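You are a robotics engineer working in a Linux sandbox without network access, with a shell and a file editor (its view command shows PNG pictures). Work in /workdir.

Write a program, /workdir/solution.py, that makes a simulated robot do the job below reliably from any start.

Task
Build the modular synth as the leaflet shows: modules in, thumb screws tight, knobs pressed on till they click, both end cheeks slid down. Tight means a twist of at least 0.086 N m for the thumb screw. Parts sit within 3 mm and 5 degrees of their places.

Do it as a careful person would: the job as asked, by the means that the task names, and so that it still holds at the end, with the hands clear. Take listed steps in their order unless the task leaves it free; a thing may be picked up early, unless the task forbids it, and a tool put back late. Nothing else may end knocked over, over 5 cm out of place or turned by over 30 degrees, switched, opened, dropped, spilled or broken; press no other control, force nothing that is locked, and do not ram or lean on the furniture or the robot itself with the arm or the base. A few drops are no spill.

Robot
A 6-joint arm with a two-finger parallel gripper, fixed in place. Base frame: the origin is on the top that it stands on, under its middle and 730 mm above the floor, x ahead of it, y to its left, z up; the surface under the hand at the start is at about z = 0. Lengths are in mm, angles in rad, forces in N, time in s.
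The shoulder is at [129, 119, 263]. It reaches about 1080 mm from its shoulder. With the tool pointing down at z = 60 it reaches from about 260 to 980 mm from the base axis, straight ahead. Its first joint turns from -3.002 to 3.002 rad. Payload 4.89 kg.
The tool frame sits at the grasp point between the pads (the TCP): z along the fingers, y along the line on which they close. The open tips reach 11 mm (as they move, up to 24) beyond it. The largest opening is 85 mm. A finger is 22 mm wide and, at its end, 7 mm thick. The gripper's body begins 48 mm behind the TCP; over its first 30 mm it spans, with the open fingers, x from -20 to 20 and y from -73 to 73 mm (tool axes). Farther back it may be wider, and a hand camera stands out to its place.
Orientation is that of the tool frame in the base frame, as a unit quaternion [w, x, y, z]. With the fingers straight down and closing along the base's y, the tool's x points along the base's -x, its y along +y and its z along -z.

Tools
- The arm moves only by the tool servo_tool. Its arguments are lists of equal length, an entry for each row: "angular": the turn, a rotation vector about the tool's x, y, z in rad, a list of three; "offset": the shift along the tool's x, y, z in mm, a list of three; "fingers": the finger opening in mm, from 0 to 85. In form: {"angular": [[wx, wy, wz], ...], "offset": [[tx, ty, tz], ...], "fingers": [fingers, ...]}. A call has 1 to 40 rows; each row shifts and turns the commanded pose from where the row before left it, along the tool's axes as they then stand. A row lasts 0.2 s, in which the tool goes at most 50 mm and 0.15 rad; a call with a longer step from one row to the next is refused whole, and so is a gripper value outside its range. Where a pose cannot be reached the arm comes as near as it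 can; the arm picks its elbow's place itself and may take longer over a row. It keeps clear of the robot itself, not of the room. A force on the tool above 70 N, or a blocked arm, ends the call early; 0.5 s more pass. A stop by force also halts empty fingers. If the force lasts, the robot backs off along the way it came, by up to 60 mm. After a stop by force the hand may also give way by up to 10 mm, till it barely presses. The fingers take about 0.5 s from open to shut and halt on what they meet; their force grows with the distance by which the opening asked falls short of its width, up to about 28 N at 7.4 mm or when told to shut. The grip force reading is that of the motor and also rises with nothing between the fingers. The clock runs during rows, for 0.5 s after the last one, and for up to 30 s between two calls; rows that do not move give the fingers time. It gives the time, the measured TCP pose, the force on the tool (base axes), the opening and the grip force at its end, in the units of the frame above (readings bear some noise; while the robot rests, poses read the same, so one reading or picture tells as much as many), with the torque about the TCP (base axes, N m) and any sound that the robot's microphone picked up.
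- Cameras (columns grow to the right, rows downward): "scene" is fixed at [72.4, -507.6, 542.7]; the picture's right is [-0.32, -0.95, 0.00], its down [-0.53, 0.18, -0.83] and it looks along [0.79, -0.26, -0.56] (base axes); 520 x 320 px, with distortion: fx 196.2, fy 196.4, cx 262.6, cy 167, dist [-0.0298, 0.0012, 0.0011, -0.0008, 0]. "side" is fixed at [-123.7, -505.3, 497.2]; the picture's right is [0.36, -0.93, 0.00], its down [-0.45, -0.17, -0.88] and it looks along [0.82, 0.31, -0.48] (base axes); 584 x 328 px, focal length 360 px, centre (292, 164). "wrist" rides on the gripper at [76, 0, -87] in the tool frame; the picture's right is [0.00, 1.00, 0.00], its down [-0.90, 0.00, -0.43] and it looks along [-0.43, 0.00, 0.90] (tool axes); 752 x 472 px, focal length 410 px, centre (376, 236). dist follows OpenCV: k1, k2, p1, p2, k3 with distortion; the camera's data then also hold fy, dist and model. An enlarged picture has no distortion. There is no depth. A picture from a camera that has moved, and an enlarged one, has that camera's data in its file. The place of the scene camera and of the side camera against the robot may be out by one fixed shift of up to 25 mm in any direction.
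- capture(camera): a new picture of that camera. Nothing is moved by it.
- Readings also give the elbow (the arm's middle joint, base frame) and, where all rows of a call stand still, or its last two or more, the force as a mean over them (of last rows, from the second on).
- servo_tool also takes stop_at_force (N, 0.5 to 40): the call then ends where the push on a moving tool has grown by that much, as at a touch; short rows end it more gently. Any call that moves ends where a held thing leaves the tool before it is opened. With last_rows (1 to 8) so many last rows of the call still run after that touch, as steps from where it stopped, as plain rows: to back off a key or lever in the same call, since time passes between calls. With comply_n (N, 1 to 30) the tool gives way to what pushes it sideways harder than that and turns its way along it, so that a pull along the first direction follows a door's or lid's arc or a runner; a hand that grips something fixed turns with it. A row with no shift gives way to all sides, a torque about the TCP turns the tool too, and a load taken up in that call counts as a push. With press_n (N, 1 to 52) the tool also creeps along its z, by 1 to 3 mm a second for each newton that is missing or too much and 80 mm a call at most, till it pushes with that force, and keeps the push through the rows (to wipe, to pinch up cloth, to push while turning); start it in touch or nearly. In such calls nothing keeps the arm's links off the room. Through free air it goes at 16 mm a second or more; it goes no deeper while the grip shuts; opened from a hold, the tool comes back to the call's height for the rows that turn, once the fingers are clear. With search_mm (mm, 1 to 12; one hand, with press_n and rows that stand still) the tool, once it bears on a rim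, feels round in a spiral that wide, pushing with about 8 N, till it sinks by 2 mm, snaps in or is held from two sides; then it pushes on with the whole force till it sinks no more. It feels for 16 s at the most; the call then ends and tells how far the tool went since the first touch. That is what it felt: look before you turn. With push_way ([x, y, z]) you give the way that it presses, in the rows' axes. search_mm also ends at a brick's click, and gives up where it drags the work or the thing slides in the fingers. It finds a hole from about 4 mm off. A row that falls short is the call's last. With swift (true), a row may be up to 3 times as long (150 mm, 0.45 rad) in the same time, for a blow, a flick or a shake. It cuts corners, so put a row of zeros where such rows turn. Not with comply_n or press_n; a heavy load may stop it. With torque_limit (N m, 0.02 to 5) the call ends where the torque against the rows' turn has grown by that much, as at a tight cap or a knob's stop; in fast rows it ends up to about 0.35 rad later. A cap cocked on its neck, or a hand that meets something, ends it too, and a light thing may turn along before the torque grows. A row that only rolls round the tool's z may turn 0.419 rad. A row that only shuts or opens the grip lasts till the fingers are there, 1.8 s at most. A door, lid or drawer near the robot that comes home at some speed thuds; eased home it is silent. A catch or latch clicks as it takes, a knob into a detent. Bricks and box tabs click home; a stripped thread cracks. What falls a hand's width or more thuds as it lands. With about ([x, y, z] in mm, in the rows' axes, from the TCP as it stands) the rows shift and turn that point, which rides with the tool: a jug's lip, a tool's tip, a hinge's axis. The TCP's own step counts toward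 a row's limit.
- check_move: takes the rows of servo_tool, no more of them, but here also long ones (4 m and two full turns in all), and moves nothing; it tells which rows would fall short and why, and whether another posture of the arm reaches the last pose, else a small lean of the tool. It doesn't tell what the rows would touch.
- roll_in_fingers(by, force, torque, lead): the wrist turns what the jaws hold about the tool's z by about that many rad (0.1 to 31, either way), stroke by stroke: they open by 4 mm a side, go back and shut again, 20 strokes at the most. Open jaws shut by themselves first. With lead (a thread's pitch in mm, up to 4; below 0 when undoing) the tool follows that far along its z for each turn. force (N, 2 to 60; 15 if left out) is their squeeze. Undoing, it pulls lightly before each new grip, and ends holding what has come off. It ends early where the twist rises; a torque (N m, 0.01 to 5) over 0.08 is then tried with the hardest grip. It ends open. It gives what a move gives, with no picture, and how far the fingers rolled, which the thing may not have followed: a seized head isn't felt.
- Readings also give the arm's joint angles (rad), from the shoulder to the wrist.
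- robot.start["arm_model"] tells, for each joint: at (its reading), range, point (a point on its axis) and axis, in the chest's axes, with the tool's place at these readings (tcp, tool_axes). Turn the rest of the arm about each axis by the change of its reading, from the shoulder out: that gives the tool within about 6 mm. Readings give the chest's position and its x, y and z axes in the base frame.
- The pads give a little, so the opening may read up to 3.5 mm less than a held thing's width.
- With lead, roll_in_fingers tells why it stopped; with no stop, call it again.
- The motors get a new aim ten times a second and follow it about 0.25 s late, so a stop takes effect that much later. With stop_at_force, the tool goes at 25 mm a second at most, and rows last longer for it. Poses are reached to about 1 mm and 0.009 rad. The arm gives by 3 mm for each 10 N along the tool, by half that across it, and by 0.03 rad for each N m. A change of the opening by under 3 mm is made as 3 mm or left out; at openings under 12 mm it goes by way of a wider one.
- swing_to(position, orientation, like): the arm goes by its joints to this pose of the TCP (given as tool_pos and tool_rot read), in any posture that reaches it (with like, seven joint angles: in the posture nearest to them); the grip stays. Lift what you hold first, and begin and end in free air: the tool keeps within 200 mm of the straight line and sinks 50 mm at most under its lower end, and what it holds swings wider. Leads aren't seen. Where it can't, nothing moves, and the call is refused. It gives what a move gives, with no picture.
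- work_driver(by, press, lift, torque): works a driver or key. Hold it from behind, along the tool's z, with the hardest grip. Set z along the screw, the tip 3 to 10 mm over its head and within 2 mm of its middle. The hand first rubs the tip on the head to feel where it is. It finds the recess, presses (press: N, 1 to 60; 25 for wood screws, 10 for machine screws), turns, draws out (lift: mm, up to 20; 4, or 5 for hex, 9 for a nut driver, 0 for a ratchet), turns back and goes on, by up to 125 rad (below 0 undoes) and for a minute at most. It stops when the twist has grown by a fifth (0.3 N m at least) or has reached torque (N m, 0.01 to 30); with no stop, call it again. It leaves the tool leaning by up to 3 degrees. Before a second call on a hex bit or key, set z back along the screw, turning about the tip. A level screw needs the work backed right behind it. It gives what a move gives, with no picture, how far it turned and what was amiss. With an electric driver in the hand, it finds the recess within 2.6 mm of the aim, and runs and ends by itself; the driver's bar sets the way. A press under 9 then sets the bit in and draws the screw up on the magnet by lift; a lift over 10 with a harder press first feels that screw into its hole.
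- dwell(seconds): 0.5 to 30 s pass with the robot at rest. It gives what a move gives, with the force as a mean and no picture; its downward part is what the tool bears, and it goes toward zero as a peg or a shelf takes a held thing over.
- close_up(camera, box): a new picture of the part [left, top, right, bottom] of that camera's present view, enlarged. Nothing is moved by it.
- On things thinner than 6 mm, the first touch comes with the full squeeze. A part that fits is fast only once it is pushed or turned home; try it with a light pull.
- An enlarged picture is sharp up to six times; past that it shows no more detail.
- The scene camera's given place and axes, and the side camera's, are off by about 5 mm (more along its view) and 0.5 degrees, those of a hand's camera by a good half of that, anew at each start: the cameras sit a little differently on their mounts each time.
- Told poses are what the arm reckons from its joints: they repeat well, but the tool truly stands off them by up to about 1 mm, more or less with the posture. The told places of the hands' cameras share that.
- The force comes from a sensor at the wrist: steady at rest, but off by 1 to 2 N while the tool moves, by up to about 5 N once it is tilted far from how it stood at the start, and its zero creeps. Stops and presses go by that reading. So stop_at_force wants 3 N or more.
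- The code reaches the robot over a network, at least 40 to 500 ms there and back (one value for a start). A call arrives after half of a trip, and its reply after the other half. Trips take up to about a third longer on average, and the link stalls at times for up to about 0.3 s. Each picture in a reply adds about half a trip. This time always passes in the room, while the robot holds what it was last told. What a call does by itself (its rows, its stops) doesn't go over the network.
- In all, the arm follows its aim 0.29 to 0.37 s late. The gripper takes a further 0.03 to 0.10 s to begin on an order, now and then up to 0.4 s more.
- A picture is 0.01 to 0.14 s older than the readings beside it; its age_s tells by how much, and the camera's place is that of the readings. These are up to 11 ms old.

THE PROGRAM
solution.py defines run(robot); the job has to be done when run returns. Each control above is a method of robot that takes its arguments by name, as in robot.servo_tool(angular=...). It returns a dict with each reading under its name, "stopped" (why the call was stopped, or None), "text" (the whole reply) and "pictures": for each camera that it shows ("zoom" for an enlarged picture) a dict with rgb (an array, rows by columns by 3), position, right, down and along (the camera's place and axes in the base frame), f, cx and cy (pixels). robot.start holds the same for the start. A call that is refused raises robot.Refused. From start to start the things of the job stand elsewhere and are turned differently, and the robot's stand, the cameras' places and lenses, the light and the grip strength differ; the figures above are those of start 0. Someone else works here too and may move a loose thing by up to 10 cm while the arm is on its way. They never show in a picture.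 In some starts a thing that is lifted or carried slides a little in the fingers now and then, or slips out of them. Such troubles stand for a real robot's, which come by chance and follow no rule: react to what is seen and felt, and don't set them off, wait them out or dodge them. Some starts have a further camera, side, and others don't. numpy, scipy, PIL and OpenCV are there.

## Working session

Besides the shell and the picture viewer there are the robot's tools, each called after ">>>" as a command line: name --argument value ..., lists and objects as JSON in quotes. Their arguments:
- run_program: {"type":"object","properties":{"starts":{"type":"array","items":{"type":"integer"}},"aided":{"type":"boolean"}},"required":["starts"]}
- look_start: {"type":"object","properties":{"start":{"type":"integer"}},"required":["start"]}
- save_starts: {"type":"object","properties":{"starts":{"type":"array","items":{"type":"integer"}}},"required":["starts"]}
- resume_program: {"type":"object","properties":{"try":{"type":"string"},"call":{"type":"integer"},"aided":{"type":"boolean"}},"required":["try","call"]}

Start 0 reads:
t: 0.0
tool_pos: [513.3, -108.4, 311.5]
tool_rot: [0.0, -0.001, 1.0, 0.0]
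force: [0.0, 0.0, 0.0]
moment: [0.0, 0.0, 0.0]
gripper_width: 85.3
grasp_force: 0.1
joint angles: [-0.527, -0.052, 0.0, 1.972, 1.92, 1.571, -0.527]
elbow: [44.1, 17.2, 687.0]
chest position: [0.1, -0.1, 263.1]
chest axes: [[1.0, 0.0, 0.0], [0.0, 1.0, 0.0], [0.0, 0.0, 1.0]]
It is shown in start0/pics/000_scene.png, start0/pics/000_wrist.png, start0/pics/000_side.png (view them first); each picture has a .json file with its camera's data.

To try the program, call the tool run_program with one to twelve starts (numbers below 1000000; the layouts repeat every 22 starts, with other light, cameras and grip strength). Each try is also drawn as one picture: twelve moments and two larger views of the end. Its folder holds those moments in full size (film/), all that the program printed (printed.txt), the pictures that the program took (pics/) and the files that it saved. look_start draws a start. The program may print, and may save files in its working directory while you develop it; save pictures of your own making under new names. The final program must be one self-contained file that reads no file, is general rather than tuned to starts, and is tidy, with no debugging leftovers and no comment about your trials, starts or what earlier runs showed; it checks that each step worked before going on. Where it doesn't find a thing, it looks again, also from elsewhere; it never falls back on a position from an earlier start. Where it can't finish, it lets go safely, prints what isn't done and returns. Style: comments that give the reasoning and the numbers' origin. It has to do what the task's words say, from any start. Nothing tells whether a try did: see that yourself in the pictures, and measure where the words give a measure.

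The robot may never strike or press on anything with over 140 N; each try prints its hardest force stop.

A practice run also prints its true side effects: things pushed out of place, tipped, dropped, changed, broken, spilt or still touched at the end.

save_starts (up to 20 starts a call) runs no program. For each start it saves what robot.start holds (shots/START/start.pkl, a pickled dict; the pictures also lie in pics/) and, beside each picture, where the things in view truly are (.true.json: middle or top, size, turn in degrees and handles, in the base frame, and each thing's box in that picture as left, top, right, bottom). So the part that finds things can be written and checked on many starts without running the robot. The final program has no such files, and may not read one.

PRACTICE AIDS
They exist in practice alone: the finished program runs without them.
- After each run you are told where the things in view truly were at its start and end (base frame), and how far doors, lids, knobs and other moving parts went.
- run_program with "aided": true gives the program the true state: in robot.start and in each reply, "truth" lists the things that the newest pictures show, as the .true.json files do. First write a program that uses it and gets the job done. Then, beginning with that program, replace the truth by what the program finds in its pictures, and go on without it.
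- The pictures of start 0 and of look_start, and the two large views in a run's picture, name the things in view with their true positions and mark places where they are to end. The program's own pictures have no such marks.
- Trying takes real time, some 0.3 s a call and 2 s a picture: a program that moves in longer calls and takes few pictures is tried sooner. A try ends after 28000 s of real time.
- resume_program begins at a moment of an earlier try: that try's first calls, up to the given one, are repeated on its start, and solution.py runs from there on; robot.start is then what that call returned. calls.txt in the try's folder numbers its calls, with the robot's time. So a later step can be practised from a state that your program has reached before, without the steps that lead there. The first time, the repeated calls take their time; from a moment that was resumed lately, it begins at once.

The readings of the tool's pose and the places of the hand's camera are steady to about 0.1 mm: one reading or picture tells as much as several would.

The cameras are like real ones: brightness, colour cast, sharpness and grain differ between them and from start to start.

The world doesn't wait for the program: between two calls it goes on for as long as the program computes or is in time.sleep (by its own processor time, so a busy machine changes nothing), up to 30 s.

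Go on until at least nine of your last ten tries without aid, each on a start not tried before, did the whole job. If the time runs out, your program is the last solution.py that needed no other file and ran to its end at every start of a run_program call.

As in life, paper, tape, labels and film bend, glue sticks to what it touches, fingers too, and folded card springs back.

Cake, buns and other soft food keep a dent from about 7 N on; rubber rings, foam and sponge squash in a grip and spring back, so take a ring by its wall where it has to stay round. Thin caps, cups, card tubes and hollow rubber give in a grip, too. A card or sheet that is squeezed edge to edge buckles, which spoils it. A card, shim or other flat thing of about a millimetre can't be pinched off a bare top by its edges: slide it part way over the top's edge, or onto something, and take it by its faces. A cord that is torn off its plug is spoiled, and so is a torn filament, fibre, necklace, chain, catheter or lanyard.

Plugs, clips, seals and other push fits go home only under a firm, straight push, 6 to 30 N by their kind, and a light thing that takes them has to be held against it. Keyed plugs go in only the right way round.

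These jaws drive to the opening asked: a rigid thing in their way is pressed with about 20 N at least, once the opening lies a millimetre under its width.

```bash
cd /workdir; ls -laR . | head -50; cat start0/pics/*.json; nproc; free -g; python3 -c "import cv2, scipy, numpy; print(cv2.__version__, scipy.__version__, numpy.__version__)"
```

```text
.:
total 16
drwxr-xr-x  4 agent agent 4096 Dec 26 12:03 .
drwxr-xr-x 22 root  root  4096 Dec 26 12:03 ..
drwxr-xr-x  2 agent agent 4096 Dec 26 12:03 pics
drwxr-xr-x  3 agent agent 4096 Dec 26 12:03 start0

./pics:
total 8
drwxr-xr-x 2 agent agent 4096 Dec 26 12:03 .
drwxr-xr-x 4 agent agent 4096 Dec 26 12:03 ..

./start0:
total 12
drwxr-xr-x 3 agent agent 4096 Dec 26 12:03 .
drwxr-xr-x 4 agent agent 4096 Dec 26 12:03 ..
drwxr-xr-x 2 agent agent 4096 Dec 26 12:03 pics

./start0/pics:
total 940
drwxr-xr-x 2 agent agent   4096 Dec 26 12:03 .
drwxr-xr-x 3 agent agent   4096 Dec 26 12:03 ..
-rw-r--r-- 1 agent agent    275 Jan  1  1970 000_scene.json
-rw-r--r-- 1 agent agent 205710 Jan  1  1970 000_scene.png
-rw-r--r-- 1 agent agent    195 Jan  1  1970 000_side.json
-rw-r--r-- 1 agent agent 305471 Jan  1  1970 000_side.png
-rw-r--r-- 1 agent agent    194 Jan  1  1970 000_wrist.json
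-rw-r--r-- 1 agent agent 422639 Jan  1  1970 000_wrist.png
{"position": [72.4, -507.6, 542.7], "right": [-0.3173, -0.9483, 0.0], "down": [-0.5281, 0.1767, -0.8306], "along": [0.7877, -0.2636, -0.5568], "f": 196.2, "cx": 262.6, "cy": 167.0, "fy": 196.4, "dist": [-0.0298, 0.0012, 0.0011, -0.0008, 0], "model": "radial", "age_s": 0.022}{"position": [-123.7, -505.3, 497.2], "right": [0.3551, -0.9348, 0.0], "down": [-0.4525, -0.1719, -0.875], "along": [0.818, 0.3107, -0.4841], "f": 360.4, "cx": 292.0, "cy": 164.0, "age_s": 0.039}{"position": [436.2, -108.5, 398.5], "right": [-0.0002, 1.0, -0.0018], "down": [0.9028, 0.001, 0.4303], "along": [0.4303, -0.0015, -0.9028], "f": 410.1, "cx": 376.0, "cy": 236.0, "age_s": 0.015}2
               total        used        free      shared  buff/cache   available
Mem:               3           0           3           0           0           3
Swap:              0           0           0
4.12.0 1.16.1 2.3.5
```

View /workdir/start0/pics/000_scene.png

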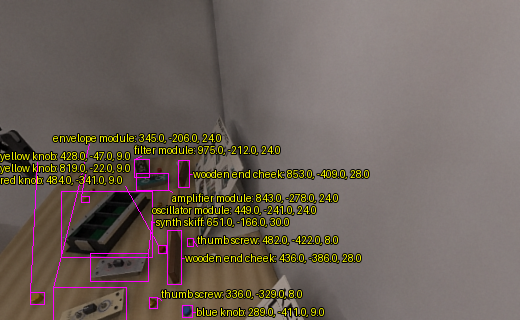

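View /workdir/start0/pics/000_wrist.png

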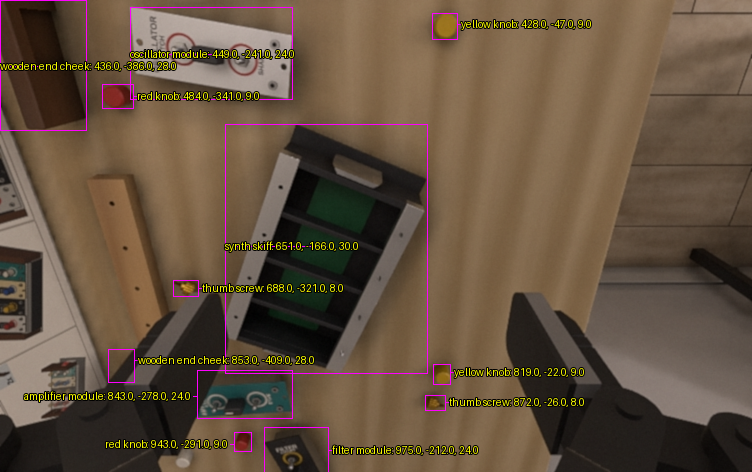

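View /workdir/start0/pics/000_side.png

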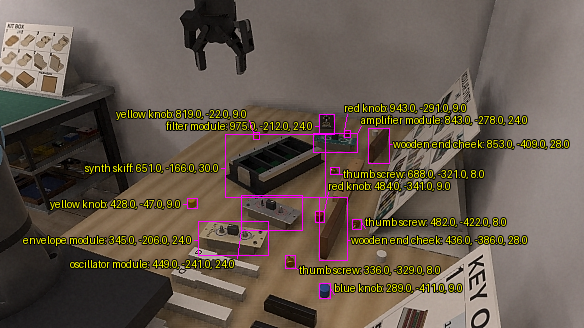

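>>> save_starts --starts '[0,1,2,3,4,5,6,7,8,9,10,11,12,13,14,15,16,17,18,19]'

```text
shots/0: start.pkl, pics/000_scene.true.json, pics/000_wrist.true.json, pics/000_side.true.json
shots/1: start.pkl, pics/000_scene.true.json, pics/000_wrist.true.json, pics/000_side.true.json
shots/2: start.pkl, pics/000_scene.true.json, pics/000_wrist.true.json, pics/000_side.true.json
shots/3: start.pkl, pics/000_scene.true.json, pics/000_wrist.true.json, pics/000_side.true.json
shots/4: start.pkl, pics/000_scene.true.json, pics/000_wrist.true.json, pics/000_side.true.json
shots/5: start.pkl, pics/000_scene.true.json, pics/000_wrist.true.json, pics/000_side.true.json
shots/6: start.pkl, pics/000_scene.true.json, pics/000_wrist.true.json, pics/000_side.true.json
shots/7: start.pkl, pics/000_scene.true.json, pics/000_wrist.true.json, pics/000_side.true.json
shots/8: start.pkl, pics/000_scene.true.json, pics/000_wrist.true.json, pics/000_side.true.json
shots/9: start.pkl, pics/000_scene.true.json, pics/000_wrist.true.json, pics/000_side.true.json
shots/10: start.pkl, pics/000_scene.true.json, pics/000_wrist.true.json, pics/000_side.true.json
shots/11: start.pkl, pics/000_scene.true.json, pics/000_wrist.true.json, pics/000_side.true.json
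shots/12: start.pkl, pics/000_scene.true.json, pics/000_wrist.true.json, pics/000_side.true.json
shots/13: start.pkl, pics/000_scene.true.json, pics/000_wrist.true.json, pics/000_side.true.json
shots/14: start.pkl, pics/000_scene.true.json, pics/000_wrist.true.json, pics/000_side.true.json
shots/15: start.pkl, pics/000_scene.true.json, pics/000_wrist.true.json, pics/000_side.true.json
shots/16: start.pkl, pics/000_scene.true.json, pics/000_wrist.true.json, pics/000_side.true.json
shots/17: start.pkl, pics/000_scene.true.json, pics/000_wrist.true.json, pics/000_side.true.json
shots/18: start.pkl, pics/000_scene.true.json, pics/000_wrist.true.json, pics/000_side.true.json
shots/19: start.pkl, pics/000_scene.true.json, pics/000_wrist.true.json, pics/000_side.true.json
```

>>> save_starts --starts '[20,21,22,23]'

```text
shots/20: start.pkl, pics/000_scene.true.json, pics/000_wrist.true.json, pics/000_side.true.json
shots/21: start.pkl, pics/000_scene.true.json, pics/000_wrist.true.json, pics/000_side.true.json
shots/22: start.pkl, pics/000_scene.true.json, pics/000_wrist.true.json, pics/000_side.true.json
shots/23: start.pkl, pics/000_scene.true.json, pics/000_wrist.true.json, pics/000_side.true.json
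```

```bash
cd /workdir; ls shots/0 shots/0/pics; cat shots/0/pics/000_wrist.true.json; echo; cat shots/0/pics/000_side.true.json; python3 -c "
import pickle
d=pickle.load(open('shots/0/start.pkl','rb'))
for k,v in d.items():
    if k=='pictures':
        for c,p in v.items(): print(c,{a:(b if a!='rgb' else b.shape) for a,b in p.items()})
    else: print(k,':',v)
"
```

```text
shots/0:
pics
start.pkl

shots/0/pics:
000_scene.json
000_scene.png
000_scene.true.json
000_side.json
000_side.png
000_side.true.json
000_wrist.json
000_wrist.png
000_wrist.true.json
{"time_s": 0.0, "things": [{"name": "synth skiff", "centre": [651.0, -166.0, 30.0], "size": [248.0, 138.0, 59.0], "yaw": 157.0, "tilt": 0, "foot_top_z": [0.0, 59.0], "box": [225, 124, 427, 373]}, {"name": "oscillator module", "centre": [449.0, -241.0, 24.0], "size": [50.0, 128.0, 47.0], "yaw": 171.0, "tilt": 0, "foot_top_z": [0.0, 47.0], "box": [130, 7, 292, 99]}, {"name": "filter module", "centre": [975.0, -212.0, 24.0], "size": [50.0, 128.0, 47.0], "yaw": 107.0, "tilt": 0, "foot_top_z": [0.0, 47.0], "box": [264, 427, 328, 472]}, {"name": "envelope module", "centre": [345.0, -206.0, 24.0], "size": [50.0, 128.0, 47.0], "yaw": 7.0, "tilt": 0, "foot_top_z": [0.0, 47.0]}, {"name": "amplifier module", "centre": [843.0, -278.0, 24.0], "size": [50.0, 128.0, 47.0], "yaw": -175.0, "tilt": 0, "foot_top_z": [0.0, 47.0], "box": [197, 370, 292, 418]}, {"name": "wooden end cheek", "centre": [853.0, -409.0, 28.0], "size": [16.0, 138.0, 56.0], "yaw": -99.0, "tilt": 0, "foot_top_z": [0.0, 56.0], "box": [108, 349, 134, 382]}, {"name": "wooden end cheek", "centre": [436.0, -386.0, 28.0], "size": [16.0, 138.0, 56.0], "yaw": -91.0, "tilt": 0, "foot_top_z": [0.0, 56.0], "box": [0, 0, 86, 130]}, {"name": "thumb screw", "centre": [872.0, -26.0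, 8.0], "size": [16.0, 16.0, 24.0], "yaw": -110.0, "tilt": 91, "foot_top_z": [0.0, 16.0], "box": [425, 395, 445, 410]}, {"name": "thumb screw", "centre": [688.0, -321.0, 8.0], "size": [16.0, 16.0, 24.0], "yaw": 61.0, "tilt": 91, "foot_top_z": [0.0, 16.0], "box": [173, 280, 198, 296]}, {"name": "thumb screw", "centre": [336.0, -329.0, 8.0], "size": [16.0, 16.0, 24.0], "yaw": -150.0, "tilt": 91, "foot_top_z": [0.0, 16.0]}, {"name": "thumb screw", "centre": [482.0, -422.0, 8.0], "size": [16.0, 16.0, 24.0], "yaw": -5.0, "tilt": 91, "foot_top_z": [0.0, 16.0]}, {"name": "red knob", "centre": [943.0, -291.0, 9.0], "size": [19.0, 19.0, 17.0], "yaw": -23.0, "tilt": 0, "foot_top_z": [0.0, 17.0], "box": [234, 432, 251, 451]}, {"name": "red knob", "centre": [484.0, -341.0, 9.0], "size": [19.0, 19.0, 17.0], "yaw": 9.0, "tilt": 0, "foot_top_z": [0.0, 17.0], "box": [102, 84, 133, 108]}, {"name": "yellow knob", "centre": [819.0, -22.0, 9.0], "size": [19.0, 19.0, 17.0], "yaw": 63.0, "tilt": 0, "foot_top_z": [0.0, 17.0], "box": [433, 364, 450, 384]}, {"name": "yellow knob", "centre": [428.0, -47.0, 9.0], "size": [19.0, 19.0, 17.0], "yaw": 39.0, "tilt": 0, "foot_top_z": [0.0, 17.0], "box": [432, 13, 457, 39]}, {"name": "blue knob", "centre": [289.0, -411.0, 9.0], "size": [19.0, 19.0, 17.0], "yaw": -99.0, "tilt": 0, "foot_top_z": [0.0, 17.0]}]}
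{"time_s": 0.0, "things": [{"name": "synth skiff", "centre": [651.0, -166.0, 30.0], "size": [248.0, 138.0, 59.0], "yaw": 157.0, "tilt": 0, "foot_top_z": [0.0, 59.0], "box": [225, 134, 325, 197]}, {"name": "oscillator module", "centre": [449.0, -241.0, 24.0], "size": [50.0, 128.0, 47.0], "yaw": 171.0, "tilt": 0, "foot_top_z": [0.0, 47.0], "box": [241, 195, 302, 230]}, {"name": "filter module", "centre": [975.0, -212.0, 24.0], "size": [50.0, 128.0, 47.0], "yaw": 107.0, "tilt": 0, "foot_top_z": [0.0, 47.0], "box": [319, 114, 334, 134]}, {"name": "envelope module", "centre": [345.0, -206.0, 24.0], "size": [50.0, 128.0, 47.0], "yaw": 7.0, "tilt": 0, "foot_top_z": [0.0, 47.0], "box": [198, 221, 268, 255]}, {"name": "amplifier module", "centre": [843.0, -278.0, 24.0], "size": [50.0, 128.0, 47.0], "yaw": -175.0, "tilt": 0, "foot_top_z": [0.0, 47.0], "box": [313, 133, 357, 152]}, {"name": "wooden end cheek", "centre": [853.0, -409.0, 28.0], "size": [16.0, 138.0, 56.0], "yaw": -99.0, "tilt": 0, "foot_top_z": [0.0, 56.0], "box": [368, 128, 389, 163]}, {"name": "wooden end cheek", "centre": [436.0, -386.0, 28.0], "size": [16.0, 138.0, 56.0], "yaw": -91.0, "tilt": 0, "foot_top_z": [0.0, 56.0], "box": [319, 197, 347, 260]}, {"name": "thumb screw", "centre": [872.0, -26.0, 8.0], "size": [16.0, 16.0, 24.0], "yaw": -110.0, "tilt": 91, "foot_top_z": [0.0, 16.0]}, {"name": "thumb screw", "centre": [688.0, -321.0, 8.0], "size": [16.0, 16.0, 24.0], "yaw": 61.0, "tilt": 91, "foot_top_z": [0.0, 16.0], "box": [330, 167, 339, 174]}, {"name": "thumb screw", "centre": [336.0, -329.0, 8.0], "size": [16.0, 16.0, 24.0], "yaw": -150.0, "tilt": 91, "foot_top_z": [0.0, 16.0], "box": [285, 255, 295, 268]}, {"name": "thumb screw", "centre": [482.0, -422.0, 8.0], "size": [16.0, 16.0, 24.0], "yaw": -5.0, "tilt":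 91, "foot_top_z": [0.0, 16.0], "box": [352, 219, 361, 229]}, {"name": "red knob", "centre": [943.0, -291.0, 9.0], "size": [19.0, 19.0, 17.0], "yaw": -23.0, "tilt": 0, "foot_top_z": [0.0, 17.0], "box": [344, 130, 350, 137]}, {"name": "red knob", "centre": [484.0, -341.0, 9.0], "size": [19.0, 19.0, 17.0], "yaw": 9.0, "tilt": 0, "foot_top_z": [0.0, 17.0], "box": [315, 211, 324, 222]}, {"name": "yellow knob", "centre": [819.0, -22.0, 9.0], "size": [19.0, 19.0, 17.0], "yaw": 63.0, "tilt": 0, "foot_top_z": [0.0, 17.0], "box": [253, 132, 259, 139]}, {"name": "yellow knob", "centre": [428.0, -47.0, 9.0], "size": [19.0, 19.0, 17.0], "yaw": 39.0, "tilt": 0, "foot_top_z": [0.0, 17.0], "box": [187, 198, 197, 208]}, {"name": "blue knob", "centre": [289.0, -411.0, 9.0], "size": [19.0, 19.0, 17.0], "yaw": -99.0, "tilt": 0, "foot_top_z": [0.0, 17.0], "box": [319, 283, 330, 298]}]}stopped : None
text : t: 0.0
tool_pos: [513.3, -108.4, 311.5]
tool_rot: [0.0, -0.001, 1.0, 0.0]
force: [0.0, 0.0, 0.0]
moment: [0.0, 0.0, 0.0]
gripper_width: 85.3
grasp_force: 0.1
joint angles: [-0.527, -0.052, 0.0, 1.972, 1.92, 1.571, -0.527]
elbow: [44.1, 17.2, 687.0]
chest position: [0.1, -0.1, 263.1]
chest axes: [[1.0, 0.0, 0.0], [0.0, 1.0, 0.0], [0.0, 0.0, 1.0]]
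t : 0.0
tool_pos : [513.3, -108.4, 311.5]
tool_rot : [0.0, -0.001, 1.0, 0.0]
force : [0.0, 0.0, 0.0]
moment : [0.0, 0.0, 0.0]
gripper_width : 85.3
grasp_force : 0.1
joint angles : [-0.527, -0.052, 0.0, 1.972, 1.92, 1.571, -0.527]
elbow : [44.1, 17.2, 687.0]
chest position : [0.1, -0.1, 263.1]
chest axes : [[1.0, 0.0, 0.0], [0.0, 1.0, 0.0], [0.0, 0.0, 1.0]]
scene {'position': array([  72.4, -507.6,  542.7]), 'right': array([-0.3173, -0.9483,  0.    ]), 'down': array([-0.5281,  0.1767, -0.8306]), 'along': array([ 0.7877, -0.2636, -0.5568]), 'f': 196.2, 'cx': 262.6, 'cy': 167.0, 'fy': 196.4, 'dist': array([-0.0298,  0.0012,  0.0011, -0.0008,  0.    ]), 'model': 'radial', 'age_s': 0.022, 'rgb': (320, 520, 3)}
wrist {'position': array([ 436.2, -108.5,  398.5]), 'right': array([-2.0e-04,  1.0e+00, -1.8e-03]), 'down': array([0.9028, 0.001 , 0.4303]), 'along': array([ 0.4303, -0.0015, -0.9028]), 'f': 410.1, 'cx': 376.0, 'cy': 236.0, 'age_s': 0.015, 'rgb': (472, 752, 3)}
side {'position': array([-123.7, -505.3,  497.2]), 'right': array([ 0.3551, -0.9348,  0.    ]), 'down': array([-0.4525, -0.1719, -0.875 ]), 'along': array([ 0.818 ,  0.3107, -0.4841]), 'f': 360.4, 'cx': 292.0, 'cy': 164.0, 'age_s': 0.039, 'rgb': (328, 584, 3)}
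arm_model : {'at': [-0.52639, -0.05253, 0.0, 1.97187, 1.91969, 1.57115, -0.52744], 'range': [[-2.96706, 2.96706], [-1.65806, 1.95477], [0.0, 0.0], [0.03491, 2.86234], [-1.15192, 4.76475], [-2.96706, 2.96706], [-3.05433, 3.05433]], 'point': [[60.0, 0.0, 0.0], [129.3, 119.3, 0.0], [129.3, 119.3, 0.0], [44.2, 17.3, 424.4], [362.8, -167.8, 290.6], [426.6, -58.0, 290.6], [513.1, -108.3, 190.6]], 'axis': [[0.0, 0.0, 1.0], [0.5024, 0.8646, 0.0], [0.0, 0.0, 0.0], [0.5024, 0.8646, 0.0], [-0.5024, -0.8646, 0.0], [-0.8646, 0.5024, -0.0003], [0.0001, -0.0005, -1.0]], 'slides': [False, False, False, False, False, False, False], 'tcp': [513.1, -108.4, 48.6], 'tool_axes': [[-1.0, -0.001, -0.0001], [-0.001, 1.0, -0.0005], [0.0001, -0.0005, -1.0]]}
```

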